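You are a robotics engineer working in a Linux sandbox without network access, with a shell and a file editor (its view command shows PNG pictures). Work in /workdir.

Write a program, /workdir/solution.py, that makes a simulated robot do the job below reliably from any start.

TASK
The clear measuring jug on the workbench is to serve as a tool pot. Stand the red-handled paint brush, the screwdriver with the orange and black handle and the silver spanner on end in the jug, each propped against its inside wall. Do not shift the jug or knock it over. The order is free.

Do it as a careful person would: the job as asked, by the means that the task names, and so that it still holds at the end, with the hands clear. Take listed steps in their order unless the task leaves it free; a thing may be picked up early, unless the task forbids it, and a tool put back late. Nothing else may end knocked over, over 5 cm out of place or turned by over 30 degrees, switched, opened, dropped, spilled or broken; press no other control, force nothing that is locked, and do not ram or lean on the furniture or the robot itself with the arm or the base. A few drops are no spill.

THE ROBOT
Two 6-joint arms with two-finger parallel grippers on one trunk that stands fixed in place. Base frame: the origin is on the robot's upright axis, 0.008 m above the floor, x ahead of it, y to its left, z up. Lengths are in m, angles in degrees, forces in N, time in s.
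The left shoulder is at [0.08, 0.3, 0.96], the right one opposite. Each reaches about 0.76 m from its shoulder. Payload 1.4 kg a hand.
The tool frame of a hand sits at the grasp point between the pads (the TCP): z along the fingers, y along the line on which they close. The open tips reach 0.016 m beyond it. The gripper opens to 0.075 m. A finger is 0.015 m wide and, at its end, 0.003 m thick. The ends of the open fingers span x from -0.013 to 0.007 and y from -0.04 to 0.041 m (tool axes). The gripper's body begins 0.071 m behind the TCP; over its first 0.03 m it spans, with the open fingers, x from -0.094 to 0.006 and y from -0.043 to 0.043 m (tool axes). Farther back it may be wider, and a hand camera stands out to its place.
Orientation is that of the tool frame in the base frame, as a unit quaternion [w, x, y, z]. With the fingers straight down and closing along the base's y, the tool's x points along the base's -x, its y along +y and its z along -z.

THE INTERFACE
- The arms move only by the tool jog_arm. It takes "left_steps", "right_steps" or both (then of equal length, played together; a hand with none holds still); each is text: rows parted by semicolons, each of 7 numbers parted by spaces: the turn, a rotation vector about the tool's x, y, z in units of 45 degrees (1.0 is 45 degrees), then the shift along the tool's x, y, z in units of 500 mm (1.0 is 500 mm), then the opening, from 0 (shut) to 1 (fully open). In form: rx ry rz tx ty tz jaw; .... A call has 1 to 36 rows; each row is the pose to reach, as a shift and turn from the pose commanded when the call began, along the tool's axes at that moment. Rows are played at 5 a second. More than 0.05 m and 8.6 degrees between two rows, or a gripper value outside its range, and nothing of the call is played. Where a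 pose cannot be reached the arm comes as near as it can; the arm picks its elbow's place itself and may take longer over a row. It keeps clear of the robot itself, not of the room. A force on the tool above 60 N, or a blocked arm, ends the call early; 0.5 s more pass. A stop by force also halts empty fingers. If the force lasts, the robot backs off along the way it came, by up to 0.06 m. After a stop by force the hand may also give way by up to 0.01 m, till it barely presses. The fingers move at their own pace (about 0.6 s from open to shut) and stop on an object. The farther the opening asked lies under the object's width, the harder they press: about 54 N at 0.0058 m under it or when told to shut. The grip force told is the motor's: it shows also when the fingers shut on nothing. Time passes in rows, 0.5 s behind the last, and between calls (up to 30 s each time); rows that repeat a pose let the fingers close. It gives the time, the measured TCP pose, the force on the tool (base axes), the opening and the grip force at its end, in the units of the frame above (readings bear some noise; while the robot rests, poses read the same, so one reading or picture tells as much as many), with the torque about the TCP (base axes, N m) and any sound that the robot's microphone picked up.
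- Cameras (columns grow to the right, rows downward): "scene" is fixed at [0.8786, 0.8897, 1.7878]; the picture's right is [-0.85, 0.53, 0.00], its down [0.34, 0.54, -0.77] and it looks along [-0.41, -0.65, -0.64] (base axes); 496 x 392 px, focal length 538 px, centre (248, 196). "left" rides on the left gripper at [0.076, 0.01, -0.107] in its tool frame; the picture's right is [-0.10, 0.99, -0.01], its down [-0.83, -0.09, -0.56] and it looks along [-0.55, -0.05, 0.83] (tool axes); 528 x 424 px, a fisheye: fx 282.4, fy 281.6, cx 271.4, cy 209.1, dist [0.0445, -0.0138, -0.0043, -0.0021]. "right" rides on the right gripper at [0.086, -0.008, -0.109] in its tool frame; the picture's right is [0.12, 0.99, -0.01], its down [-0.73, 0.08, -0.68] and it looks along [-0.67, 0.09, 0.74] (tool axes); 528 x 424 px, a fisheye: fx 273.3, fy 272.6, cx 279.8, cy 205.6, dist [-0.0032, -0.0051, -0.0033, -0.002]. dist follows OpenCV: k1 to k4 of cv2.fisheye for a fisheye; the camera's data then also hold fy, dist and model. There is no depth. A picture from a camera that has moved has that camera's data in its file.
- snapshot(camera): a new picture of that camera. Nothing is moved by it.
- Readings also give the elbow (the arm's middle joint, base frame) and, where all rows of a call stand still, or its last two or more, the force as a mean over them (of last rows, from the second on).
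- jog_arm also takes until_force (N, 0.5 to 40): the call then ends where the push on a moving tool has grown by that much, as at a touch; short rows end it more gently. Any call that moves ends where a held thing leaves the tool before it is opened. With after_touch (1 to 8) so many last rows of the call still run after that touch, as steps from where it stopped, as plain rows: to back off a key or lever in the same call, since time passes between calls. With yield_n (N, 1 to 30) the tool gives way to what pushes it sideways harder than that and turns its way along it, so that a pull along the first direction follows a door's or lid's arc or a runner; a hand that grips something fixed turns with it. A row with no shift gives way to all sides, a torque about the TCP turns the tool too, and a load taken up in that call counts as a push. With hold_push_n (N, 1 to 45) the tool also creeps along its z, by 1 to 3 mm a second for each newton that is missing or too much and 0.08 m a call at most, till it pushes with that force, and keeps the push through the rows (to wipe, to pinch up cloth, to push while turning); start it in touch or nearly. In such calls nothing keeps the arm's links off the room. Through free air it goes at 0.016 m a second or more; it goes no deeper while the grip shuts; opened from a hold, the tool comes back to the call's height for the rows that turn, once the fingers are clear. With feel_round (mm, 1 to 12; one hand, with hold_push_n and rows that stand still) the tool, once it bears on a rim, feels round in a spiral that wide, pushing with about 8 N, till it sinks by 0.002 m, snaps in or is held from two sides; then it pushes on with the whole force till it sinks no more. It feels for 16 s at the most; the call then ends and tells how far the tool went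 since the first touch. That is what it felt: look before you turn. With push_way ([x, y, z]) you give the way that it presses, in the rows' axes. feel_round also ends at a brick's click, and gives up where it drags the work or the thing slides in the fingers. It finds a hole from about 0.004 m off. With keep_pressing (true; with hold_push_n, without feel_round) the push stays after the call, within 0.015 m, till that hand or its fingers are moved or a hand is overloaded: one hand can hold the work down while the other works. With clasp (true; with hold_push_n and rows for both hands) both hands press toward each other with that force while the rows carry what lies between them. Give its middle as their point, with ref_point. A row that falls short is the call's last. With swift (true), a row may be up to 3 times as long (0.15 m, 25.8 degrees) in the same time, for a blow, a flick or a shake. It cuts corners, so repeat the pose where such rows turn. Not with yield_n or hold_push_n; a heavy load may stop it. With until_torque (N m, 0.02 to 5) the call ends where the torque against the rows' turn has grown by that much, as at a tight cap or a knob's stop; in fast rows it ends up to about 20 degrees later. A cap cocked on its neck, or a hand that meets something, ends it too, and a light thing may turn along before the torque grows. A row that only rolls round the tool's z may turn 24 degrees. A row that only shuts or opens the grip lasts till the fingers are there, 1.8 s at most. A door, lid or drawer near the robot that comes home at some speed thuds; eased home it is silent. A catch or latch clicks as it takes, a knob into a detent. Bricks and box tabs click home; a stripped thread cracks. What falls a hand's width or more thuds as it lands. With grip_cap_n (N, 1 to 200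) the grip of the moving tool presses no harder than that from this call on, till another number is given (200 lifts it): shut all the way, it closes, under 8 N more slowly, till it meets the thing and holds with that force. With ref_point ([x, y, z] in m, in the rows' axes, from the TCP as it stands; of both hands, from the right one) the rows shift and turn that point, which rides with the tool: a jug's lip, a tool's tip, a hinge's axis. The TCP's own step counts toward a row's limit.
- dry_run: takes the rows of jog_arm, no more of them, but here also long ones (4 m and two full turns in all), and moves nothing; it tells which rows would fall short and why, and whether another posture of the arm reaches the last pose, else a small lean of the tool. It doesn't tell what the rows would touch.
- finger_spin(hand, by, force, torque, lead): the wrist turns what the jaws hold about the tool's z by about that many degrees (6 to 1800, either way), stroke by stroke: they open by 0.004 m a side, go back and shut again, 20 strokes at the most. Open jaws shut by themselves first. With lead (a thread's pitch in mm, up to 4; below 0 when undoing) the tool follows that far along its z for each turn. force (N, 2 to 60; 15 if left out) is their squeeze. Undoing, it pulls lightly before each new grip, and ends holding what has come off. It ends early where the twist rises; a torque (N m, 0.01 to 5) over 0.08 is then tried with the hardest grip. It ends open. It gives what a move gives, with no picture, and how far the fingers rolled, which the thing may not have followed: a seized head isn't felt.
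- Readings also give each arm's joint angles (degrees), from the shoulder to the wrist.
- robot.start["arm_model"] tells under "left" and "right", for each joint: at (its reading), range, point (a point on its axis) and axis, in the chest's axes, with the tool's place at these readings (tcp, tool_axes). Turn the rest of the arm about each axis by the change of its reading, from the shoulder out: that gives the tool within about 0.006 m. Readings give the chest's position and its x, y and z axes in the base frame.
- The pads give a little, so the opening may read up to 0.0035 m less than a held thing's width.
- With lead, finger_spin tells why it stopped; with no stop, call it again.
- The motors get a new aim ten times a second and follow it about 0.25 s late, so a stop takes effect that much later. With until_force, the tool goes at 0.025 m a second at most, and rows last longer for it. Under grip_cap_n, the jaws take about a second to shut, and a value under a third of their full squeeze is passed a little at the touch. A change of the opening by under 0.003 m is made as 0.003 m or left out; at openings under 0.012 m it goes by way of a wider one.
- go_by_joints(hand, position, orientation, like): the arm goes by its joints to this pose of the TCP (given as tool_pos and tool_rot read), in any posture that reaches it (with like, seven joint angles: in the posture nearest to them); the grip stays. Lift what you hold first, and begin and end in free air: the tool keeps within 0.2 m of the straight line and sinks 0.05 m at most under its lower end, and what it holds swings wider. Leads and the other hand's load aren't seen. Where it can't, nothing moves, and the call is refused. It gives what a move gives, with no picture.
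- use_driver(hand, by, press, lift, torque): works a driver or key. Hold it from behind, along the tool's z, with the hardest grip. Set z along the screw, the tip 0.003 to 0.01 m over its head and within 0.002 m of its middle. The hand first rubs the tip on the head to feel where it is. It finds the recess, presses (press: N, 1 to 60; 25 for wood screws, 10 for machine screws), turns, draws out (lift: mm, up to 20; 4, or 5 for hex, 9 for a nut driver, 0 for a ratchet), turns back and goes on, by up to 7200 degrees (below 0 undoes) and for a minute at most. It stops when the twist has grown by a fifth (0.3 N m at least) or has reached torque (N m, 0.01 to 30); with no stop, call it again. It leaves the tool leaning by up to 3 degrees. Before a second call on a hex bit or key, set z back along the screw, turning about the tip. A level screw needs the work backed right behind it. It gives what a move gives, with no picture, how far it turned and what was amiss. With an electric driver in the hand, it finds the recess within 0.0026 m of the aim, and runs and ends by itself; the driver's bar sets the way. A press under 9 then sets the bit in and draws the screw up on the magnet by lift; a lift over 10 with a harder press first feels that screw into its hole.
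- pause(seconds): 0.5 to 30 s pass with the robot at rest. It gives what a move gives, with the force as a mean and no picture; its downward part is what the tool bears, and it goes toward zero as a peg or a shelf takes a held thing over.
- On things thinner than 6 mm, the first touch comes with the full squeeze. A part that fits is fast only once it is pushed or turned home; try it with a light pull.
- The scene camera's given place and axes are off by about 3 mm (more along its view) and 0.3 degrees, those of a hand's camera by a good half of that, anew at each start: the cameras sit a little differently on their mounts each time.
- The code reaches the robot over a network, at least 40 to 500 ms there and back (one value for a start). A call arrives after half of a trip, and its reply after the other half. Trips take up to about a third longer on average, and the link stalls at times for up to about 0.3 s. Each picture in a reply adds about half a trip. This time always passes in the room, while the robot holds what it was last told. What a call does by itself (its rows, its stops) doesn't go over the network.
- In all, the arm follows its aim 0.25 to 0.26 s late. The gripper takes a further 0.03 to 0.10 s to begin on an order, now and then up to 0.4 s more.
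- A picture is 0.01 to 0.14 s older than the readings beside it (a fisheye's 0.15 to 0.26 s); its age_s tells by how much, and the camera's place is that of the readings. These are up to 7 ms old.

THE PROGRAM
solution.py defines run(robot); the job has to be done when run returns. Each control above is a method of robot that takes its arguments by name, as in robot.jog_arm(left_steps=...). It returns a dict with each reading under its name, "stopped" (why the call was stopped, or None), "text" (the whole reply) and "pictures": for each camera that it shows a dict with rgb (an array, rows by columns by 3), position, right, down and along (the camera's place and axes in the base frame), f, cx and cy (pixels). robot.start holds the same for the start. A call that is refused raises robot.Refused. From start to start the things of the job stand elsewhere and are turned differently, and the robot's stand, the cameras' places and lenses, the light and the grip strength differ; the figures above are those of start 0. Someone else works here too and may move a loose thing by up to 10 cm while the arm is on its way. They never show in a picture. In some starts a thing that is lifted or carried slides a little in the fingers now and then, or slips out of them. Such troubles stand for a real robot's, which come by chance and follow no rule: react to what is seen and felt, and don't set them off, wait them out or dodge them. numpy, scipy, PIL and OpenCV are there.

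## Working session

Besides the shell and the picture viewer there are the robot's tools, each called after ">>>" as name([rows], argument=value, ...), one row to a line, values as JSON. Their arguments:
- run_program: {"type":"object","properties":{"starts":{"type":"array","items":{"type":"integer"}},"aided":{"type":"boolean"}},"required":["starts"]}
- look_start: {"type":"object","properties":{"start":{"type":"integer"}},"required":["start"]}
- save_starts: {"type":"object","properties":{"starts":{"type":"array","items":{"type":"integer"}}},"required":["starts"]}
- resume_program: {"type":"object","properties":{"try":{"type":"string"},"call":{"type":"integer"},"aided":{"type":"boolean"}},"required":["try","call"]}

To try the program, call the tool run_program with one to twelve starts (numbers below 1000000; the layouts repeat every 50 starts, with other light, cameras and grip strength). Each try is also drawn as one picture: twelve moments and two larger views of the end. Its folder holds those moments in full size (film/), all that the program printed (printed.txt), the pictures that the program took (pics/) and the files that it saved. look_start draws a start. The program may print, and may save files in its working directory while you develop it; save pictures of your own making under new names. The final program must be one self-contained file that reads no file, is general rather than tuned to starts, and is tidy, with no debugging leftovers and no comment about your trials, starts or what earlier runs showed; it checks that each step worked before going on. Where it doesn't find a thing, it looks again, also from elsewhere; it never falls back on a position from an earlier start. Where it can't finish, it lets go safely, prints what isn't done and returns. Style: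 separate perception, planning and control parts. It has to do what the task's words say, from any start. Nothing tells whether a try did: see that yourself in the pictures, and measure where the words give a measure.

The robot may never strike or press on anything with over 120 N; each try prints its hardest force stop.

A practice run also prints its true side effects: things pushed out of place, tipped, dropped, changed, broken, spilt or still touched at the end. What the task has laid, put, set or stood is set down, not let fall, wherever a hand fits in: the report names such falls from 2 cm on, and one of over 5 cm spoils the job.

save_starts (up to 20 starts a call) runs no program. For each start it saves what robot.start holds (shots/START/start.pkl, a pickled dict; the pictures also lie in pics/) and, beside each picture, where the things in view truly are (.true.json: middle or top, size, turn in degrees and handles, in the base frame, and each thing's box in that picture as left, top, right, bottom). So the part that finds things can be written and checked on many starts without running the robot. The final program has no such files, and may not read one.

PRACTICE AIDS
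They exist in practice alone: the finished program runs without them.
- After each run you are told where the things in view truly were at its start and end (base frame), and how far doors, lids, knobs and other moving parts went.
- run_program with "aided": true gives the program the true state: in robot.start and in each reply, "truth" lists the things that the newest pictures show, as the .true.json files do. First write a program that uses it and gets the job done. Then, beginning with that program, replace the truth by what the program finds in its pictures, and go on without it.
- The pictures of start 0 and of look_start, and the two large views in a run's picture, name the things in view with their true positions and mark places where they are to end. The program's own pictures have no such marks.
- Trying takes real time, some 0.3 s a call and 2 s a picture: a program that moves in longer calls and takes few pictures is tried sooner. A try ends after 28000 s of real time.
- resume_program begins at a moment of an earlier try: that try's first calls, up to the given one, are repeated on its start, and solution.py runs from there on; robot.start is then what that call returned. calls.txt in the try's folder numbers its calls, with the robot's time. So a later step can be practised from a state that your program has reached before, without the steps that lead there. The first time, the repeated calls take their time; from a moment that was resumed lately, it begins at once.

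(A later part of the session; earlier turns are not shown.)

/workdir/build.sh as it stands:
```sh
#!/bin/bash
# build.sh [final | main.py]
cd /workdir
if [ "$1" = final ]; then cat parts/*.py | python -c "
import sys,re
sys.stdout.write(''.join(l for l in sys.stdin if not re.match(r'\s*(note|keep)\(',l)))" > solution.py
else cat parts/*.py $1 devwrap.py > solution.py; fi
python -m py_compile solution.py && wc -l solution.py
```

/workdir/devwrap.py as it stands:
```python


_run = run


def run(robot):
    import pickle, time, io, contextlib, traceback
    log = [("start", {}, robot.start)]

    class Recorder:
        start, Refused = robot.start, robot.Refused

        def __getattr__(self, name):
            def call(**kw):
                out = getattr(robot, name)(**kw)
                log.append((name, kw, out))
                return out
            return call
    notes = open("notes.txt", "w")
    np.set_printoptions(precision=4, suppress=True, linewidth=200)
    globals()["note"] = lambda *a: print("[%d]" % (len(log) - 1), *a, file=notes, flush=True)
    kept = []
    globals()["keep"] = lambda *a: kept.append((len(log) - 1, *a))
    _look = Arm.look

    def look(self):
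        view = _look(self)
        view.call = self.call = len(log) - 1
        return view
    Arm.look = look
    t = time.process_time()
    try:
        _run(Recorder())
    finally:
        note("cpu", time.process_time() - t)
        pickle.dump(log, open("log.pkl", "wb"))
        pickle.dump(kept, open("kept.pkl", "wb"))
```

```bash
cd /workdir && ./build.sh final && grep -nE '\.call\b|note\(|keep\(|truth|open\(|pickle' solution.py; awk 'length>120{print FILENAME": "FNR": "length}' solution.py; sed -n 1,570p solution.py
```

```text
1677 solution.py
"""Stands the screwdriver, the paint brush and the spanner in the measuring jug, each against its wall.

Perception calibrates the arms from the hand cameras' pictures and fits shape models to the tools and the jug.
Planning searches grasps, leaning places and clear routes. Control moves the arms and checks every step.
Lengths are in metres and angles in degrees.
"""
from collections import namedtuple
from contextlib import suppress
from functools import cached_property

import cv2
import numpy as np
from scipy import ndimage
from scipy.spatial.transform import Rotation

UP = np.array([0.0, 0.0, 1.0])


# =============================================================================
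# Geometry
# =============================================================================

def unit(v):
    v = np.asarray(v, float)
    return v / np.maximum(np.linalg.norm(v, axis=-1, keepdims=True), 1e-12)


def vector(x, y, z):
    return np.stack(np.broadcast_arrays(x, y, z), -1).astype(float)


def turn(x, y, z):
    """Rotation matrices of rotation vectors."""
    rotvec = np.radians(vector(x, y, z))
    return Rotation.from_rotvec(rotvec.reshape(-1, 3)).as_matrix().reshape(*rotvec.shape, 3)


def rotvec_of(matrix):
    return Rotation.from_matrix(matrix).as_rotvec(degrees=True)


def level(azimuth):
    """Level unit vectors at azimuths."""
    return vector(np.cos(np.radians(azimuth)), np.sin(np.radians(azimuth)), 0.0)


def azimuth_of(v):
    return np.degrees(np.arctan2(v[..., 1], v[..., 0]))


def wrap(angle):
    return (angle + 180.0) % 360.0 - 180.0


def ramp(values, zero, one):
    return np.clip((values - zero) / (one - zero), 0.0, 1.0)


def hand_axes(azimuth, tilt, roll):
    """Axes of a hand whose fingers are tilted from straight down toward an azimuth; unrolled, its camera is below."""
    return turn(0, 0, azimuth) @ turn(0, 180.0 - tilt, 0) @ turn(0, 0, roll)


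def climb(score, start, spread, rounds=9, count=120):
    """Maximise a function of batches of parameters by sampling ever closer round the best of them."""
    rng = np.random.default_rng(0)
    elite = np.atleast_2d(np.array(start, float))
    for shrink in np.geomspace(1.0, 0.04, rounds):
        trials = elite[rng.integers(len(elite), size=count)] + shrink * rng.normal(size=(count, len(spread))) * spread
        trials = np.vstack([elite, elite.mean(0), trials])
        values = score(trials)
        elite = trials[np.argsort(-values)[:8]]
    return elite[0], float(values.max())


class Pose:
    """A rigid transform, or a batch of them: origin p and axes R (as columns)."""

    def __init__(self, p=(0.0, 0.0, 0.0), R=np.eye(3)):
        shape = np.broadcast_shapes(np.shape(p)[:-1], np.shape(R)[:-2])
        self.p = np.broadcast_to(np.asarray(p, float), (*shape, 3))
        self.R = np.array(np.broadcast_to(R, (*shape, 3, 3)), float)

    def __getitem__(self, index):
        return Pose(self.p[index], self.R[index])

    def __matmul__(self, other):
        return Pose(self.p + (self.R @ other.p[..., None])[..., 0], self.R @ other.R)

    def inverse(self):
        back = np.swapaxes(self.R, -1, -2)
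        return Pose(-(back @ self.p[..., None])[..., 0], back)

    def apply(self, points):
        origin = self.p if min(self.p.ndim, np.ndim(points)) == 1 else self.p[..., None, :]
        return np.asarray(points) @ np.swapaxes(self.R, -1, -2) + origin

    def local(self, points):
        return (np.asarray(points) - self.p) @ self.R

    def shifted(self, by):
        return Pose(self.p + by, self.R)

    def toward(self, other, share):
        return Pose(self.p + share * (other.p - self.p), self.R @ turn(*share * rotvec_of(self.R.T @ other.R)))

    def gap(self, other):
        """Distance and angle to another pose."""
        return np.array([np.linalg.norm(other.p - self.p), np.linalg.norm(rotvec_of(self.R.T @ other.R))])


class Kinematics:
    """One arm: a swivel, three parallel pitch joints, a side bend and a roll."""

    USED = [0, 1, 3, 4, 5, 6]
    NEUTRAL = np.array([0.0, 0.0, 90.0, 90.0, 90.0, 0.0])
    BEND_RANGE = (12.0, 168.0)  # beyond it the roll lines up with the pitch joints

    def __init__(self, model, chest):
        self.axes = unit(np.array(model["axis"])[self.USED] @ chest.R.T)
        self.points = chest.apply(np.array(model["point"])[self.USED])
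        self.tool = chest @ Pose(model["tcp"], Rotation.from_matrix(np.transpose(model["tool_axes"])).as_matrix())
        self.at = np.array(model["at"])[self.USED]
        self.low, self.high = np.array(model["range"], float)[self.USED].T
        self.low[4], self.high[4] = self.BEND_RANGE
        links = self.links(self.NEUTRAL)
        self.axes = np.array([link.R @ axis for link, axis in zip(links, self.axes)])
        self.points = np.array([link.apply(point) for link, point in zip(links, self.points)])
        self.tool, self.at = links[-1] @ self.tool, self.NEUTRAL
        self.wrist = np.array([*self.points[5, :2], self.points[4, 2]])

    def links(self, q):
        poses, pose = [], Pose()
        crosses = np.cross(np.eye(3), self.axes[:, None])
        angles = np.moveaxis(np.radians(q - self.at), -1, 0)[..., None, None]
        for cross, point, angle in zip(crosses, self.points, angles):
            R = np.eye(3) + np.sin(angle) * cross + (1.0 - np.cos(angle)) * (cross @ cross)
            pose = pose @ Pose(point - R @ point, R)
            poses.append(pose)
        return poses

    def forward(self, q):
        return self.links(q)[-1] @ self.tool

    def solve(self, pose):
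        """Elbow-up joint angles for a hand pose, and the length by which the arm could still stretch."""
        move = pose @ self.tool.inverse()
        wrist = move.apply(self.wrist) - self.points[0]
        swivel = azimuth_of(wrist)
        M = turn(0, 0, -swivel) @ move.R
        pitch = np.degrees(np.arctan2(M[..., 0, 2], M[..., 2, 2]))
        bend = np.degrees(np.arcsin(np.clip(-M[..., 1, 2], -1, 1)))
        roll = np.degrees(np.arctan2(M[..., 1, 0], M[..., 1, 1]))
        reach = (self.points[0] + vector(np.hypot(wrist[..., 0], wrist[..., 1]), 0.0, wrist[..., 2])
                 + turn(0, pitch, 0) @ (self.points[3] - self.wrist) - self.points[1])
        (a, slope_a), (b, slope_b), (c, slope_c) = (
            (np.hypot(v[..., 0], v[..., 2]), np.degrees(np.arctan2(v[..., 0], v[..., 2])))
            for v in (self.points[2] - self.points[1], self.points[3] - self.points[2], reach))
        lift = slope_c - np.degrees(np.arccos(np.clip((a * a + c * c - b * b) / (2 * a * c), -1, 1))) - slope_a
        fold = slope_c + np.degrees(np.arccos(np.clip((b * b + c * c - a * a) / (2 * b * c), -1, 1))) - slope_b - lift
        signs = np.sign([self.axes[0, 2], *self.axes[1:4, 1], self.axes[4, 0], self.axes[5, 2]])
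        return self.NEUTRAL + signs * np.stack([swivel, lift, fold, pitch - lift - fold, bend, roll], -1), a + b - c

    def inverse(self, pose):
        return self.solve(pose)[0]


# =============================================================================
# Shapes of the hand, the tools and the jug
# =============================================================================

FULL_OPENING = 0.075
FINGER_SECTIONS = np.array([  # hand z, back edge in hand x, thickness
    [0.016, -0.006, 0.003], [0.0, -0.020, 0.004], [-0.020, -0.040, 0.009],
    [-0.040, -0.066, 0.019], [-0.052, -0.094, 0.024], [-0.072, -0.094, 0.024]])
FINGER_FRONT, FINGER_TIP = 0.007, 0.016
PADS = np.array([0.0, 0.0, 0.008])  # about where the fingers press on a tool
ARM_PLATE = np.array([0.20, 0.92])  # the plate that bears the arms lies behind this x and below this z
RED, ORANGE, DARK, STEEL = range(4)


def hand_balls(opening, mount):
    """Balls (x, y, z, radius) that fill the fingers, the gripper's body and the camera."""
    balls = []
    for z in (0.013, 0.005, -0.005, -0.016, -0.028, -0.042, -0.058):
        back, thick = (np.interp(-z, -FINGER_SECTIONS[:, 0], FINGER_SECTIONS[:, k]) for k in (1, 2))
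        radius = max(thick / 2, 0.003)
        for x in np.linspace(FINGER_FRONT - radius, back + radius, 2 + int(-back / 0.022)):
            balls += [(x, side * (opening + thick) / 2, z, radius) for side in (-1, 1)]
    balls += [(x, y, -0.081, 0.013) for x in np.linspace(-0.083, -0.005, 4) for y in (-0.033, 0.0, 0.033)]
    balls += [(-0.044, 0.0, z, 0.032) for z in (-0.11, -0.14, -0.17)]
    balls += [(-0.078, 0.0, -0.1, 0.022), (0.01, 0.0, -0.124, 0.008), (0.04, 0.0, -0.124, 0.008)]
    return np.array(balls + [(*mount.apply([0.0, 0.0, -0.012]), 0.02)])


class Tool:
    """A tool's shape. Its x runs from the head (held) to the foot, y across its width, z through its thickness."""

    def __init__(self, name, profile, bands, holes, hold, waist, balance, squint, sector, toe=0.0):
        self.name = name
        self.profile = 0.001 * np.array(profile, float).T  # place along the tool, half width, half thickness
        self.hold, self.waist = hold, waist  # where it is held to be stood up, and the stretch for shifting it
        self.balance = balance  # its centre of mass
        self.squint = squint  # how far the fingers may lean across it in a grasp
        self.sector = sector  # the side of the jug that is kept for it
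        self.toe = toe  # how far to the side of its middle line it bears on the floor
        self.head, self.foot = self.profile[0, [0, -1]]
        self.height = self.profile[2].max()
        self.flat = self.profile[1].max() > 2.0 * self.height
        self.stations = np.arange(self.head - 0.0075, self.foot + 0.009, 0.003)
        self.width, self.thickness = self.section(self.stations)
        self.solid = (self.stations > self.head) & (self.stations < self.foot)
        starts, hues = np.transpose(bands)
        self.hues = hues.astype(int)[np.maximum(np.searchsorted(0.001 * starts, self.stations) - 1, 0)]
        places = np.linspace(self.head + self.profile[2, 0], self.foot - self.profile[2, -1], 22)
        self.balls = np.unique([(s, side * (w - h), 0.0, h) for s, w, h in zip(places, *self.section(places))
                                for side in ((-1, 0, 1) if self.flat else (0,))], axis=0)
        self.strokes = self._trace(0.001 * starts[1:], holes)

    def _trace(self, seams, holes):
        """Short strokes along the outline, the seams and the holes; their ends are stations and shares of the width."""
        lengths = np.r_[0.0, np.cumsum(np.hypot(*np.diff(self.profile[:2]) * [[1.0], [2.5]]))]
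        stations = np.interp(np.linspace(0.0, lengths[-1], 50), lengths, self.profile[0])
        lines = [np.c_[stations, np.full(50, side)] for side in (-1.0, 1.0)]
        for station in (self.head, *seams, self.foot):
            shares = np.linspace(-0.8, 0.8, 2 + min(int(self.section(station)[0] / 0.0015), 10))
            lines.append(np.c_[np.full_like(shares, station), shares])
        for station, radius, span in holes:
            rim = 0.001 * (vector(station, 0.0, 0.0) - radius * level(np.linspace(-span / 2, span / 2, span // 18 + 1)))
            lines.append(np.c_[rim[:, 0], rim[:, 1] / self.section(rim[:, 0])[0]])
        return np.concatenate([np.stack([line[:-1], line[1:]], 1) for line in lines])

    def outline(self, poses, eye):
        """For a batch of poses: the ends of the strokes in the room, on the side that faces an eye."""
        station, share = self.strokes.reshape(-1, 2).T
        width, thick = self.section(station)
        sight = np.einsum("ni,nij->nj", eye - poses.p, poses.R)
        angle = np.arctan2(sight[:, 2:] / thick, sight[:, 1:2] / width) + np.arcsin(share)
        return poses.apply(vector(station, width * np.cos(angle), thick * np.sin(angle))).reshape(len(angle), -1, 2, 3)

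    def section(self, station):
        """Half width and half thickness at places along the tool."""
        return np.interp(station, *self.profile[[0, 1]]), np.interp(station, *self.profile[[0, 2]])

    def foot_at(self, pose):
        return pose.apply([self.foot, 0.0, 0.0])

    def distance(self, pose, points):
        s, y, z = np.moveaxis(pose.local(points), -1, 0)
        width, thick = self.section(s)
        beside = np.sqrt(np.maximum(np.abs(y) - width + thick, 0.0) ** 2 + z * z) - thick
        beyond = np.maximum(np.maximum(s - self.foot, self.head - s), 0.0)
        return np.where(beyond > 0.0, np.sqrt(np.maximum(beside, 0.0) ** 2 + beyond ** 2), beside)

    def lying(self, x, y, yaw, bench):
        return Pose(vector(x, y, bench + self.height), turn(0, 0, yaw))

    def standing(self, foot, rise, facing):
        """The pose with its foot at a point, its head in a direction from there, and its top face to an azimuth."""
        rise = unit(rise)
        across = unit(np.cross(rise, level(facing)))
        return Pose(foot + self.foot * rise, np.stack(np.broadcast_arrays(-rise, across, np.cross(across, rise)), -1))


SCREWDRIVER = Tool(
    "screwdriver",
    [(-102, 9, 9), (-100, 12, 12), (-97, 14.7, 14.5), (-91, 16.5, 15), (-62, 16.4, 15.5), (-45, 15.8, 15),
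     (-32, 14.2, 14), (-22, 12.5, 12.5), (-13, 12.2, 12.2), (-4, 13, 13), (0, 11.7, 11.7), (2.5, 8, 8), (3.5, 2.7, 2.7),
     (102, 2.5, 2.5)],
    [(-102, ORANGE), (-83.5, DARK), (-22, ORANGE), (3, STEEL), (90, DARK)], [],
    hold=-0.074, waist=(-0.075, -0.008), balance=-0.045, squint=20.0, sector=5.0)
BRUSH = Tool(
    "paint brush",
    [(-110, 4, 3), (-107, 8.7, 5), (-102, 12.2, 6.5), (-93, 14.2, 8), (-78, 15.1, 8.5), (-63, 13.9, 8), (-43, 10.8, 8),
     (-30, 9.5, 7.5), (-19, 11.1, 7.5), (-9, 15.7, 7.5), (1, 20.1, 7.5), (11, 22.8, 7.5), (20, 24.5, 7.5),
     (57, 25.2, 7.5), (110, 25.5, 6)],
    [(-110, RED), (20, STEEL), (57, DARK)], [],
    hold=-0.078, waist=(-0.08, -0.032), balance=0.010, squint=10.0, sector=-90.0)
SPANNER = Tool(
    "spanner",
    [(-86.5, 3.3, 4.5), (-84, 7.5, 4.5), (-80.5, 10, 4.5), (-76.5, 10.7, 4.5), (-72, 9.5, 4.5), (-67, 6.8, 3),
     (-50, 5.8, 2.5), (-10, 6.1, 2.5), (48, 7.7, 2.5), (61, 9.7, 3), (66, 13.3, 3), (73, 15, 3), (80, 13.3, 3),
     (86, 8, 3)],
    [(-86.5, STEEL)], [(-76.3, 7.2, 360), (74.7, 6.5, 180)],
    hold=-0.073, waist=(-0.045, 0.045), balance=0.003, squint=6.0, sector=115.0, toe=-0.0035)
TOOLS = (SCREWDRIVER, BRUSH, SPANNER)


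class Jug:
    """A tapering pot with a handle and, opposite, a spout; base is the middle of its underside."""

    HEIGHT, FLOOR, WALL = 0.145, 0.006, 0.003
    HANDLE = np.array([(0.064, 0.135), (0.074, 0.135), (0.084, 0.133), (0.093, 0.127)]
                      + [(0.096, z) for z in np.arange(0.116, 0.03, -0.01)])  # radius and height along it

    def __init__(self, base, handle=None):
        self.base = np.array(base, float)
        self.floor, self.mouth = self.base + self.FLOOR * UP, self.base + self.HEIGHT * UP
        self.handle = handle  # azimuth of the handle; None stands for anywhere

    @staticmethod
    def radius(height):
        """Outer radius at a height above the base."""
        return 0.0485 + 0.07 * height

    def distance(self, points):
        """Distance from the wall, the handle and the spout."""
        x, y, z = np.moveaxis(Pose(self.base, turn(0, 0, self.handle or 0.0)).local(points), -1, 0)
        r = np.sqrt(x * x + y * y)
        low = np.minimum(z, self.HEIGHT - self.WALL / 2)
        wall = np.sqrt((r - self.radius(low) + self.WALL / 2) ** 2 + (z - low) ** 2) - self.WALL / 2
        if self.handle is None:
            x, y = r, 0.0
        handle = np.sqrt((x - np.clip(x, 0.068, 0.092)) ** 2 + y * y + np.maximum(z - 0.129, 0.0) ** 2) - 0.011
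        spout = np.sqrt((x + 0.064) ** 2 + y * y + (z - 0.137) ** 2) - 0.009
        return np.minimum(wall, np.minimum(handle, spout))


# =============================================================================
# Perception: cameras and their calibration
# =============================================================================

class Calibration:
    """Joint offsets, sag and camera mount of one arm: the step from motor readings to true poses."""

    # How far each value may be off: six joints, the camera's turn and place, the sag, and the hand's place at rest.
    SPREAD = np.array([1.0, 0.7, 0.7, 2.5, 2.0, 2.5, 0.15, 0.15, 0.15, 1.2, 1.2, 1.2, 0.3, 2.0, 2.0, 2.0])
    SAG = np.array([0.0, 0.8, 0.8, 3.5, 3.5, 0.0])  # degrees that a joint gives for each metre of the gripper's lever

    def __init__(self, kinematics, rest, mount):
        self.kinematics, self.rest, self.given_mount = kinematics, rest, mount
        self.adopt(np.zeros(len(self.SPREAD)))

    def adopt(self, values):
        self.values = values
        self.mount = Pose(self.given_mount.p + 0.001 * values[9:12], turn(*values[6:9]) @ self.given_mount.R)
        self.shift = self.rest.p + 0.001 * values[13:] - self._bent(self.rest).p

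    def _offsets(self, q):
        k = self.kinematics
        links = k.links(q)
        mass = links[-1].apply(k.wrist - 0.05 * UP)
        levers = [np.cross(mass - link.apply(point), link.R @ axis)[..., 2]
                  for link, point, axis in zip(links, k.points, k.axes)]
        return self.values[:6] + self.SAG * (1.0 + self.values[12]) * np.stack(levers, -1)

    def _bent(self, reading):
        q = self.kinematics.inverse(reading)
        return self.kinematics.forward(q + self._offsets(q))

    def true_pose(self, reading):
        return self._bent(reading).shifted(self.shift)

    def reading_for(self, pose):
        q = self.kinematics.inverse(pose.shifted(-self.shift))
        return self.kinematics.forward(q - self._offsets(q - self.values[:6]))

    def margins(self, pose):
        """How far the joints are from their ends and the arm from full stretch, both truly and as the motors read."""
        k = self.kinematics
        (q, spare), (bent, read_spare) = k.solve(pose), k.solve(pose.shifted(-self.shift))
        both = np.array([q, bent - self.values[:6]])
        return np.minimum(both - k.low, k.high - both).min((0, -1)), np.minimum(spare, read_spare)

    def attainable(self, pose):
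        """A hand pose, leaned outward about its grasp point and drawn in as far as the arm's range demands."""
        outward, leans = pose.p - self.kinematics.points[1], np.arange(0.0, 12.0, 0.1)
        poses = Pose(pose.p, turn(*np.outer(level(azimuth_of(outward) - 90.0), leans)) @ pose.R)
        slack, spare = self.margins(poses)
        best = np.argmax(np.minimum(np.minimum(slack, 1000.0 * spare), 2.0) - 0.5 * leans)
        return poses[best].shifted(min(spare[best] - 0.002, 0.0) * unit(outward))


def camera_pose(picture):
    axes = np.transpose([picture["right"], picture["down"], picture["along"]])
    return Pose(picture["position"], Rotation.from_matrix(axes).as_matrix())


class View:
    """One picture with its lens and pose. Colours are log brightness, log red/green and log green/blue."""

    def __init__(self, picture, calibration=None, opening=FULL_OPENING):
        self.rgb = np.ascontiguousarray(picture["rgb"], np.uint8)
        self.focal = np.array([picture["f"], picture.get("fy", picture["f"])])
        self.centre = np.array([picture["cx"], picture["cy"]]) - 0.5
        self.bend = np.r_[picture["dist"][::-1], 1.0] if picture.get("model") == "fisheye" else None
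        self.pose = camera_pose(picture)
        self.calibration = calibration
        log = np.log(cv2.GaussianBlur(self.rgb.astype(np.float32), (0, 0), 0.7) + 8.0)
        self.colour = np.dstack([log.mean(2), log[..., 0] - log[..., 1], log[..., 1] - log[..., 2]])
        self.free = np.ones(self.rgb.shape[:2], np.float32)
        if calibration:
            self.reading = self.pose @ calibration.given_mount.inverse()
            self.relocate()
            self._mask_own_hand(opening)

    def relocate(self):
        """Take over the arm's present calibration."""
        self.hand = self.calibration.true_pose(self.reading)
        self.pose = self.hand @ self.calibration.mount

    def _mask_own_hand(self, opening):
        rows, cols = np.indices(self.free.shape)
        rim = np.hypot(cols - self.centre[0], rows - self.centre[1]) > 0.85 * self.focal[0]
        hidden = cv2.morphologyEx((rim & (self.rgb.max(2) < 12)).astype(np.uint8), cv2.MORPH_OPEN, np.ones((7, 7)))
        solids = [[(x, y, z) for x in (-0.094, FINGER_FRONT) for y in (-0.045, 0.0, 0.045) for z in (-0.064, -0.14)]]
        for side in (-1, 1):
            for pair in zip(FINGER_SECTIONS, FINGER_SECTIONS[1:]):
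                solids.append([(x, side * (opening / 2 + y), z) for z, back, thick in pair
                               for x in (back, FINGER_FRONT) for y in (0.0, thick)])
        for solid in solids:
            cv2.fillConvexPoly(hidden, cv2.convexHull(self.project(self.hand.apply(solid)).astype(np.int32)), 1)
        self.free[cv2.dilate(hidden, cv2.getStructuringElement(cv2.MORPH_ELLIPSE, (17, 17))) > 0] = 0.0

    def project(self, points):
        x, y, z = np.moveaxis(self.pose.local(points), -1, 0)
        if self.bend is None:
            scale = 1.0 / np.maximum(z, 1e-3)
        else:
            radius = np.hypot(x, y) + 1e-9
            angle = np.minimum(np.arctan2(radius, z), 1.4)
            scale = np.where(angle < 1.25, angle * np.polyval(self.bend, angle * angle), 2.0) / radius
        return np.stack([x * scale, y * scale], -1) * self.focal + self.centre

    def rays(self, pixels):
        """Unit rays in the camera's axes."""
        xy = (np.asarray(pixels, float) - self.centre) / self.focal
        radius = np.linalg.norm(xy, axis=-1, keepdims=True) + 1e-9
        if self.bend is None:
            angle = np.arctan(radius)
        else:
            table = np.linspace(0.0, 1.25, 500)
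            angle = np.interp(radius, table * np.polyval(self.bend, table * table), table)
        return np.concatenate([xy * np.sin(angle) / radius, np.cos(angle)], -1)

    def sample(self, image, points):
        """An image's values where points of the room show, and whether they are in free view."""
        return self.read(image, self.project(points))

    def read(self, image, pixels):
        shape = pixels.shape[:-1]
        pixels = pixels.reshape(-1, 2).astype(np.float32)
        count = len(pixels)
        pixels = np.resize(pixels, (-(-count // 256), 256, 2))
        values, seen = (cv2.remap(layer, pixels, None, cv2.INTER_LINEAR) for layer in (image, self.free))
        values = values.reshape(-1, *image.shape[2:])[:count].reshape(shape + image.shape[2:])
        return values, seen.ravel()[:count].reshape(shape) > 0.99

    @cached_property
    def hues(self):
        return hues_of(self.colour)

    @cached_property
    def edges(self):
        """Cosine and sine of twice the direction of the edge at each pixel, scaled by how clear it is."""
        down, right = np.gradient(self.colour * np.float32([1.0, 1.5, 1.5]), axis=(0, 1))
        xx, yy, xy = (cv2.GaussianBlur(np.sum(a * b, 2), (0, 0), 0.5)
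                      for a, b in ((right, right), (down, down), (right, down)))
        power = xx + yy
        scale = 0.5 * power + cv2.GaussianBlur(power, (0, 0), 3.0) + 2.0 * np.median(power)
        return np.dstack([yy - xx, -2.0 * xy]) / scale[..., None]

    def crispness(self, strokes):
        """How well sets of strokes, each given by its two ends in the room, lie on edges of the picture."""
        ends = self.project(strokes)
        edges, seen = self.read(self.edges, ends.mean(-2))
        x, y = np.moveaxis(unit(ends[..., 1, :] - ends[..., 0, :]), -1, 0)
        return np.mean(seen * (edges[..., 0] * (x * x - y * y) + edges[..., 1] * 2.0 * x * y - 0.1), -1)

    def keep_changes(self, earlier):
        """Damp what an earlier picture from the same place already showed."""
        change = self.colour - earlier.colour
        change -= np.median(change[self.free > 0], 0)
        size = np.linalg.norm(cv2.GaussianBlur(change, (0, 0), 0.8) * [1.0, 2.5, 2.5], axis=-1)
        fresh = ramp(size, 0.05, 0.25).astype(np.float32)
        self.hues = self.hues * fresh[..., None]
        self.edges = self.edges * cv2.dilate(fresh, np.ones((5, 5)))[..., None]
        return self

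    @cached_property
    def features(self):
        grey = cv2.cvtColor(self.rgb, cv2.COLOR_RGB2GRAY)
        mask = cv2.erode(self.free.astype(np.uint8), np.ones((9, 9)))
        points, marks = cv2.SIFT_create(1500, contrastThreshold=0.01).detectAndCompute(grey, mask)
        if marks is None:
            return np.zeros((0, 3)), np.zeros((0, 128))
        return self.rays(np.array([point.pt for point in points]) - 0.25), unit(np.sqrt(marks)).astype(np.float32)


def match_views(first, second):
    """Pairs of rays that show the same spot in two views."""
    (rays_a, marks_a), (rays_b, marks_b) = first.features, second.features
    none = np.zeros((0, 3)), np.zeros((0, 3))
    if min(len(rays_a), len(rays_b)) < 12 or np.linalg.norm(first.pose.p - second.pose.p) < 0.03:
        return none
    distance = np.sqrt(np.maximum(2.0 - 2.0 * marks_a @ marks_b.T, 0.0))
    nearest, runner_up = np.partition(distance, 1, axis=1)[:, :2].T
    partner = distance.argmin(1)
    good = (nearest < 0.8 * runner_up) & (distance.argmin(0)[partner] == np.arange(len(partner)))
    a, b = rays_a[good], rays_b[partner[good]]
    if len(a) < 12:
        return none
    fits = cv2.findEssentialMat(a[:, :2] / a[:, 2:], b[:, :2] / b[:, 2:], np.eye(3), cv2.RANSAC, 0.999, 0.007)[1]
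    if fits is None or np.count_nonzero(fits) < 12:
        return none
    return a[fits.ravel() > 0], b[fits.ravel() > 0]


def calibrate(views, calibrations):
    """Fit the arms' calibrations so that the views agree and the bench top is level. Gives the top's height."""
    pairs = [(i, j, *match_views(views[i], views[j])) for i in range(len(views)) for j in range(i)]
    first, second = (np.concatenate([np.full(len(pair[2]), pair[k]) for pair in pairs]) for k in (0, 1))
    rays_a, rays_b = (np.concatenate([pair[k] for pair in pairs]) for k in (2, 3))
    crossing = np.array([views[i].calibration is not views[j].calibration for i, j in zip(first, second)])
    if len(first) < 100:
        return None
    spread = np.concatenate([calibration.SPREAD for calibration in calibrations])
    pixel = 1.0 / views[0].focal[0]
    readings = Pose([view.reading.p for view in views], [view.reading.R for view in views])

    def triangulate(x):
        """Miss of each ray pair in pixels, its meeting point, and pixels per metre of that point's height."""
        p, R = np.empty_like(readings.p), np.empty_like(readings.R)
        for calibration, values in zip(calibrations, x[:-1].reshape(len(calibrations), -1)):
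            calibration.adopt(values)
            own = [view.calibration is calibration for view in views]
            cameras = calibration.true_pose(readings[own]) @ calibration.mount
            p[own], R[own] = cameras.p, cameras.R
        a, b = np.einsum("nij,nj->ni", R[first], rays_a), np.einsum("nij,nj->ni", R[second], rays_b)
        base, normal = p[second] - p[first], np.cross(a, b)
        off_a, off_b = np.cross(base, a), np.cross(base, b)
        miss = np.sum(off_a * b, 1) / np.sqrt(np.sum(off_a ** 2 + off_b ** 2, 1)) / pixel
        sine = np.linalg.norm(normal, axis=1) + 1e-6
        far_a, far_b = np.sum(off_b * normal, 1) / sine ** 2, np.sum(off_a * normal, 1) / sine ** 2
        point = (p[first] + far_a[:, None] * a + p[second] + far_b[:, None] * b) / 2
        gain = sine / (np.hypot(far_a * b[:, 2], far_b * a[:, 2]) + 0.02) / pixel
        return miss, point, gain

    def solve(x, flat, scales):
        def residuals(y):
            miss, point, gain = triangulate(y)
            return np.r_[miss, ((point[:, 2] - 0.001 * y[-1]) * gain)[flat]]

        prior = np.r_[(2.0 / spread) ** 2, 1e-9]
        for scale in scales:
            r = residuals(x)
            J = np.transpose([(residuals(x + step) - r) / 1e-3 for step in 1e-3 * np.eye(len(x))])
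            weight = 1.0 / (1.0 + (r / scale) ** 2) ** 2
            x = x - np.linalg.solve(J.T @ (J * weight[:, None]) + np.diag(prior), J.T @ (weight * r) + prior * x)
        return x

    x = solve(np.zeros(len(spread) + 1), [], (30, 15, 8, 4, 2, 1.5, 1.5))
    for band, scales in ((0.012, (6, 3, 2)), (0.006, (1.5, 1.2, 1.2))):
        miss, point, gain = triangulate(x)
        sharp = (np.abs(miss) < 2.0) & (gain > 100.0) & (point[:, 2] < readings.p[:, 2].min())
        heights = np.sort(point[sharp, 2])
        if len(heights) < 30:
            return None
        crowd = np.searchsorted(heights, heights + 0.003) - np.searchsorted(heights, heights - 0.003)
        x[-1] = 1000.0 * heights[crowd.argmax()]
        x = solve(x, sharp & (np.abs(point[:, 2] - 0.001 * x[-1]) < band), scales)
    shared = np.count_nonzero(crossing & (np.abs(triangulate(x)[0]) < 2.0))
    for view in views:
        view.relocate()
    return 0.001 * x[-1] if shared >= 40 else None


# =============================================================================
# Perception: the bench and the tools
# =============================================================================
```

```bash
cd /workdir && sed -n 570,900p solution.py
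```

```text
# =============================================================================

def hues_of(colour):
    """How red, orange, dark and steel-grey colours are that are given relative to the bench's wood."""
    bright, red, yellow = np.moveaxis(colour, -1, 0)
    warmth = red + yellow
    return np.stack([ramp(red - 0.5 * yellow, 0.15, 0.55),
                     ramp(warmth, 0.08, 0.40) * ramp(red, 0.05, 0.22) * ramp(red - yellow, 0.75, 0.50),
                     ramp(bright, -0.15, -0.80) * ramp(warmth, 0.10, -0.10),
                     ramp(warmth, 0.05, -0.35)], -1)


def tool_evidence(tool, poses, view):
    """For a batch of poses: how well each station stands out in its own colour, and whether it is in view."""
    spine = poses.apply(vector(tool.stations, 0.0, 0.0))
    across = unit(np.cross(poses.R[:, :, 0], poses.p - view.pose.p))
    share = np.einsum("ni,nij->nj", across, poses.R)
    half = np.hypot(share[:, 1:2] * tool.width, share[:, 2:] * tool.thickness)
    offsets = np.maximum(half[..., None] + [-0.0045, -0.002, 0.002, 0.005], 0.0)[:, :, None] * [[-1.0], [1.0]]
    values, seen = view.sample(view.hues, spine[:, :, None, None] + offsets[..., None] * across[:, None, None, None])
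    values = np.take_along_axis(values, tool.hues[None, :, None, None, None], -1)[..., 0]
    contrast = values[..., :2].mean((2, 3)) - values[..., 2:].mean(3).max(2)
    return np.where(tool.solid, contrast, -np.maximum(contrast, 0.0)), seen.all((2, 3))


def likeness(tool, poses, views):
    """For a batch of poses: the tool's contrast, as a mean over its colours that needs all of them."""
    groups = (tool.hues[:, None] == np.unique(tool.hues)).astype(float)
    total = count = 0.0
    for view in views:
        contrast, seen = tool_evidence(tool, poses, view)
        total, count = total + (contrast * seen) @ groups, count + seen @ groups
    merit, weight = np.arcsinh(5.0 * total / np.maximum(count, 1.0)), count / groups.sum(0)
    return np.sinh(np.mean(merit * weight, 1) / np.maximum(weight.mean(1), 0.4)) / 5.0


def crispness(tool, poses, view):
    return view.crispness(tool.outline(poses, view.pose.p))


class BenchMap:
    """The bench top as seen from above, put together from several views."""

    CELL = 0.0025

    def __init__(self, views, height, low=(0.22, -0.66), high=(0.86, 0.66)):
        self.low = np.array(low)
        x, y = np.meshgrid(*(np.arange(a, b, self.CELL) for a, b in zip(low, high)), indexing="ij")
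        self.points = np.dstack([x, y, np.full_like(x, height)])
        self.layers = np.full((len(views), *self.points.shape), np.inf, np.float32)
        for view, layer in zip(views, self.layers):
            colour, seen = view.sample(view.colour, self.points)
            seen &= unit(view.pose.p - self.points)[..., 2] > 0.4
            layer[seen] = colour[seen]
        self.count = np.isfinite(self.layers[..., 0]).sum(0)
        self.colour = self.quantile(self.layers, 0.5)

    def quantile(self, layers, share):
        rank = np.round(share * np.maximum(self.count - 1, 0)).astype(int)
        return np.nan_to_num(np.take_along_axis(np.sort(layers, 0), rank[None, ..., None], 0)[0], posinf=0.0)

    def guesses(self, tool):
        """Places and yaws at which the map looks most like the tool."""
        hues = cv2.GaussianBlur(hues_of(self.colour), (0, 0), 1.0)
        margin = int(0.15 / self.CELL)
        rows, cols = self.count.shape
        padded = np.pad(np.moveaxis(hues, -1, 0), ((0, 0), (margin, margin), (margin, margin)))

        def at(hue, offset):
            i, j = margin + np.round(offset[:2] / self.CELL).astype(int)
            return padded[hue, i:i + rows, j:j + cols]

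        best, yaws = np.full((rows, cols), -np.inf), np.zeros((rows, cols))
        for yaw in np.arange(0.0, 360.0, 4.0):
            along, across, parts = level(yaw), level(yaw + 90.0), {}
            for k in np.flatnonzero(tool.solid)[1::3]:
                middle, side, hue = tool.stations[k] * along, (tool.width[k] + 0.007) * across, tool.hues[k]
                parts.setdefault(hue, []).append(
                    at(hue, middle) - np.maximum(at(hue, middle + side), at(hue, middle - side)))
            total = sum(np.arcsinh(5.0 * sum(part) / len(part)) for part in parts.values())
            yaws[total > best] = yaw
            best = np.maximum(best, total)
        peaks = np.nonzero(best == ndimage.maximum_filter(best, 15))
        top = tuple(index[np.argsort(-best[peaks])[:4]] for index in peaks)
        return np.c_[self.points[top][:, :2], yaws[top]]


def clearest(tool, pose, views):
    """The three views that show a lying tool best."""
    shown = [view.sample(view.free, pose.apply(tool.balls[:, :3]))[1].mean() for view in views]
    sharp = [unit(view.pose.p - pose.p)[2] / np.linalg.norm(view.pose.p - pose.p) for view in views]
    return [views[k] for k in np.argsort(-np.multiply(shown, sharp))[:3]]


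def find_lying(tool, views, bench, expected=None):
    """The pose in which a tool most likely lies on the bench, and how well its colours and edges fit there."""
    bounds = {} if expected is None else {"low": expected.p[:2] - 0.25, "high": expected.p[:2] + 0.25}
    guesses = [tool.lying(*guess, bench) for guess in BenchMap(views, bench + tool.height, **bounds).guesses(tool)]
    fits = []
    for guess in guesses + ([expected] if expected else []):
        best_views = clearest(tool, guess, views)
        x = climb(lambda x: likeness(tool, nudged(guess, x), best_views), np.zeros(3), [0.004, 0.004, 2.0], 6, 40)[0]
        for flip in (0.0, 180.0) if len(set(tool.hues)) == 1 else (0.0,):
            fits.append(sharpen(tool, nudged(guess, x + [0.0, 0.0, flip]), best_views, 0.024, 0.001))
    pose, value = max(fits, key=lambda fit: fit[1])
    return pose, value


def nudged(pose, x):
    """A lying tool's pose moved along it, across it and round the upright."""
    return pose @ Pose(vector(x[..., 0], x[..., 1], 0.0), turn(0, 0, x[..., 2]))


def sharpen(tool, rough, views, along, across):
    """Fit a lying tool's edges within about so far along and across a rough pose. Gives the pose and its score."""
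    def score(x):
        return np.mean([crispness(tool, nudged(rough, x), view) for view in views], 0)

    starts = [[a, b, yaw] for a in np.linspace(-along, along, 25) for b in np.linspace(-across, across, 9)
              for yaw in ((-2.0, 0.0, 2.0) if across > 0.002 else (0.0,))]
    x, value = climb(score, starts, [0.002, 0.001, 0.8], 6, 40)
    return nudged(rough, x), value + 0.5 * likeness(tool, nudged(rough, x[None]), views)[0]


def find_propped(tool, flat, earlier, view):
    """The pose of a tool that lies on something, from a new view and earlier ones in which it seemed to lie flat."""
    views, length = clearest(tool, flat, earlier), tool.foot - tool.head
    eye = flat.local(views[0].pose.p)

    def poses(x):
        head, foot = np.abs(x[..., 3]), np.abs(x[..., 4])
        pitch = np.degrees((head - foot) / length)
        return nudged(flat, x) @ Pose(vector(0.0, 0.0, (head + foot) / 2), turn(0, pitch, 0))

    def score(x):
        return np.mean([crispness(tool, poses(x), each) for each in views], 0) + crispness(tool, poses(x), view)

    starts = [[*eye[:2] / eye[2] * (head + foot) / 2, np.degrees(eye[1] / eye[2] * (foot - head) / length), head, foot]
              for head in np.linspace(0.0, 0.04, 17) for foot in np.linspace(0.0, 0.04, 17)]
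    return poses(climb(score, starts, [0.002, 0.002, 0.8, 0.003, 0.003], 10, 80)[0])


def find_held(tool, seat, own, other):
    """The tool's pose between the fingers, where it may have slid and swung, and how well its edges fit there.

    own is a view from the hand that holds it, other one from the other hand, whose calibration may differ a little.
    """
    def seats(x):
        return Pose(x[..., :3] + PADS, turn(0.0, x[..., 3], x[..., 4])) @ seat.shifted(-PADS)

    def score(x):
        poses = own.hand @ seats(x)
        return (crispness(tool, poses, own)
                + 0.7 * crispness(tool, poses.shifted(x[:, 5:] @ other.pose.R[:, :2].T), other)
                - 0.01 * np.sum(np.hypot(x / [0.008, 0.002, 0.004, 12.0, 2.0, 0.003, 0.003], 0.5) - 0.5, 1))

    starts = [[slide, 0.0, depth, swing, 0.0, 0.0, 0.0] for slide in np.linspace(-0.024, 0.024, 17)
              for depth in (-0.004, 0.0, 0.004) for swing in range(-44, 45, 2)]
    spread = [0.002, 0.0007, 0.002, 2.0, 0.7, 0.003, 0.003]
    x, value = max((climb(score, start, spread, 10, 120) for start in (starts, np.zeros(7))), key=lambda fit: fit[1])
    return seats(x), value


def find_standing(tool, jug, views, expected=None):
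    """The pose in which a tool most likely stands in the jug, and how well its colours and edges fit there."""
    def poses(x):
        foot = jug.floor + vector(x[..., 0], x[..., 1], x[..., 5])
        return tool.standing(foot, jug.mouth + vector(x[..., 2], x[..., 3], 0.0) - foot, x[..., 4])

    def score(x):
        beyond = np.maximum(np.hypot(x[:, [0, 2]], x[:, [1, 3]]) - [0.047, 0.058], 0.0)
        return (np.mean([crispness(tool, poses(x), view) for view in views], 0) + 0.5 * likeness(tool, poses(x), views)
                - 0.01 * np.sum((np.c_[beyond, x[:, 5]] / 0.005) ** 2, 1))

    feet = [(x, y) for x in np.linspace(-0.045, 0.045, 11) for y in np.linspace(-0.045, 0.045, 11)
            if np.hypot(x, y) < 0.048]
    starts = np.array([[*foot, *(0.055 - tool.height) * level(azimuth)[:2], azimuth, 0.0]
                       for azimuth in range(0, 360, 6) for foot in feet])
    sides = sorted(((side, score(side)) for side in np.split(starts, 12)), key=lambda side: -side[1].max())
    groups = [side[np.argsort(-values)[:8]] for side, values in sides[:4]]
    if expected is not None:
        foot = tool.foot_at(expected) - jug.floor
        gate = foot + (Jug.HEIGHT - Jug.FLOOR) * expected.R[:, 0] / expected.R[2, 0]
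        groups.append([*foot[:2], *gate[:2], azimuth_of(expected.R[:, 2]), 0.0])
    fits = [climb(score, group, [0.005, 0.005, 0.004, 0.004, 25.0, 0.003], 10, 90) for group in groups]
    x, value = max(fits, key=lambda fit: fit[1])
    return poses(x), value


def wood_colour(views, bench):
    """The commonest colour at the bench's height, as one camera shows it."""
    chart = BenchMap(views, bench)
    colours = chart.colour[chart.count >= 3]
    colours = colours[colours[:, 1:].sum(1) > np.quantile(colours[:, 1:].sum(1), 0.35)]
    mode = np.median(colours, 0)
    for _ in range(8):
        mode = np.median(colours[np.linalg.norm(colours[:, 1:] - mode[1:], axis=1) < 0.07], 0)
    return mode


class Bench:
    """The bench top's height, its outline and the clutter on it."""

    CLUTTER_HEIGHT = 0.045

    def __init__(self, views, height, known):
        """known gives the distance of points from the things that do not count as clutter."""
        chart = BenchMap(views, height)
        self.height, self.low = height, chart.low
        wood = (chart.quantile(chart.layers[..., 1:].sum(-1, keepdims=True), 0.1)[..., 0] > -0.09) & (chart.count > 1)
        patches = ndimage.label(ndimage.binary_opening(wood, np.ones((9, 9))))[0]
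        sizes = np.bincount(patches.ravel(), minlength=2)
        wide = (patches > 0) & (sizes[patches] > 0.25 * sizes[1:].max()) | (known(chart.points) < -0.014)
        top = np.zeros(wood.shape, np.uint8)
        cv2.fillConvexPoly(top, cv2.convexHull(np.argwhere(wide)[:, ::-1].astype(np.int32)), 1)
        self._inside = chart.CELL * (ndimage.distance_transform_edt(top) - ndimage.distance_transform_edt(1 - top))
        odd = np.abs(ndimage.gaussian_filter(chart.colour[..., 1:].sum(-1), 1.0) + 0.01) > 0.125
        clutter = odd & (self._inside > 0.03) & (known(chart.points) > 0.0)
        self._room = chart.CELL * (ndimage.distance_transform_edt(~clutter) - ndimage.distance_transform_edt(clutter))

    def _look_up(self, table, points):
        cells = np.clip((points[..., :2] - self.low) / BenchMap.CELL + 0.5, 0, np.array(table.shape) - 1).astype(int)
        return table[cells[..., 0], cells[..., 1]]

    def inside(self, points):
        """How far points lie within the top's outline."""
        return self._look_up(self._inside, points)

    def room(self, points):
        """Distance from the clutter."""
        above = np.maximum(points[..., 2] - self.height - self.CLUTTER_HEIGHT, 0.0)
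        beside = self._look_up(self._room, points)
        return np.where(above > 0.0, np.sqrt(np.maximum(beside, 0.0) ** 2 + above ** 2), beside)


# =============================================================================
# Perception: the jug
# =============================================================================

def faint(step, limit):
    """Keeps small colour steps, as clear plastic makes them, and fades out the large ones of solid things."""
    return step / limit * np.exp(0.5 - 0.5 * (step / limit) ** 2)


def jug_outline(bases, view):
    """Lines of points on jugs' outlines: the two sides, the foot and the rim."""
    sight = view.pose.p - bases
    graze = np.degrees(np.arccos(np.minimum(Jug.radius(sight[:, 2]) / np.hypot(sight[:, 0], sight[:, 1]), 0.9)))
    along, ones = np.linspace(-1.0, 1.0, 16), np.ones(16)
    heights = np.array([0.07 + 0.062 * along, 0.07 - 0.062 * along, 0.003 * ones, Jug.HEIGHT * ones])[..., None]
    azimuths = azimuth_of(sight)[:, None, None] + graze[:, None, None] * [ones, -ones, 0.9 * along, 2.0 * along]
    return bases[:, None, None] + Jug.radius(heights) * level(azimuths) + heights * UP


def jug_likeness(bases, views, blur=1.0):
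    """How well a grey tint with a dark seam and crisp edges fits the outline of jugs at these places."""
    total = count = 0.0
    offsets = 0.0055 * blur * np.array([[-1.0], [0.0], [1.0]]) - 0.0025
    for view in views:
        lines = jug_outline(bases, view)
        outward = unit(np.cross(lines - view.pose.p, np.gradient(lines, axis=2)))
        colour, seen = view.sample(view.colour, lines[:, :3, :, None] + offsets * outward[:, :3, :, None])
        bright, warmth, seen = colour[..., 0], colour[..., 1:] @ [0.6, 1.4], seen.all(-1)
        tint = faint(warmth[..., 2] - warmth[..., 0], 0.12)
        seam = faint((bright[..., 0] + bright[..., 2]) / 2 - bright[..., 1], 0.20)
        clear = np.exp(-0.5 * ((bright[..., 2] - bright[..., 0]) / 0.3) ** 2)
        edges = view.crispness(np.stack([lines[:, :, :-1], lines[:, :, 1:]], 3)).mean(1)
        total = total + np.mean(seen * clear * (0.25 * tint + 0.35 * seam), (1, 2)) + 0.8 / blur ** 2 * edges
        count = count + seen.mean((1, 2))
    return total / np.maximum(count, 0.4 + 0.2 * len(views))


def find_jug(views, bench, near=None):
    """Where the jug most likely stands, and its likeness there."""
    low, high = ((0.32, -0.42), (0.78, 0.42)) if near is None else (near[:2] - 0.13, near[:2] + 0.13)
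    x, y = np.meshgrid(*(np.arange(a, b, 0.007) for a, b in zip(low, high)))
    places = np.c_[x.ravel(), y.ravel()]

    def score(xy, blur=1.0):
        return jug_likeness(np.c_[xy, np.full(len(xy), bench)], views, blur)

    coarse = np.concatenate([score(part, 2.0) for part in np.array_split(places, 1 + len(places) // 500)])
    peaks = np.flatnonzero(coarse == ndimage.maximum_filter(coarse.reshape(x.shape), 9).ravel())
    starts = [*places[peaks[np.argsort(-coarse[peaks])[:4]]]] + ([] if near is None else [near[:2]])
    fits = [climb(score, start, [0.005, 0.005], rounds=6, count=40) for start in starts]
    place, value = max(fits, key=lambda fit: fit[1] + 0.15 * (near is not None and np.hypot(*fit[0] - near[:2]) < 0.01))
    return np.r_[place, bench], value


def find_handle(base, views):
    """Azimuth of the jug's handle, or None where no direction stands out."""
    azimuths = np.arange(0.0, 360.0, 2.0)
    points = base + Jug.HANDLE[:, :1] * level(azimuths)[:, None] + Jug.HANDLE[:, 1:] * UP
    total = count = 0.0
    for view in views:
        across = unit(np.cross(np.gradient(points, axis=1), points - view.pose.p))
        colour, seen = view.sample(view.colour, np.stack([points - 0.014 * across, points, points + 0.014 * across]))
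        warmth, seen = colour[..., 1:].sum(-1), seen.all(0)
        strip = faint(warmth[0] - warmth[1], 0.08) + faint(warmth[2] - warmth[1], 0.08)
        total, count = total + np.sum(seen * strip, 1) / 2, count + seen.sum(1)
    value = total / np.maximum(count, 30)
    best = azimuths[value.argmax()]
    lead = value.max() - value[np.abs(wrap(azimuths - best)) > 20.0].max()
    return best if lead > 0.1 else None


# =============================================================================
# Planning
# =============================================================================

Take = namedtuple("Take", "grip opening")  # grip: the hand's pose in the tool's frame
Shift = namedtuple("Shift", "grip opening goal")  # lay the tool down elsewhere
Rake = namedtuple("Rake", "grip opening pull")  # draw the tool nearer with the open fingers


class Load(namedtuple("Load", "tool seat")):
    """A held tool and its pose in the hand."""

    @property
    def station(self):
        """The place along the tool where the fingers press on it."""
        return self.seat.local(PADS)[0]

    def fits(self, opening):
        width = 2.0 * self.tool.section(self.station)[0]
        return 0.7 * width - 0.002 < opening < width + 0.009


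def lack(values, wanted):
    """Zero where there is enough of a margin, one where none is left, and more beyond."""
    return np.maximum(1.0 - values / wanted, 0.0) ** 2
```

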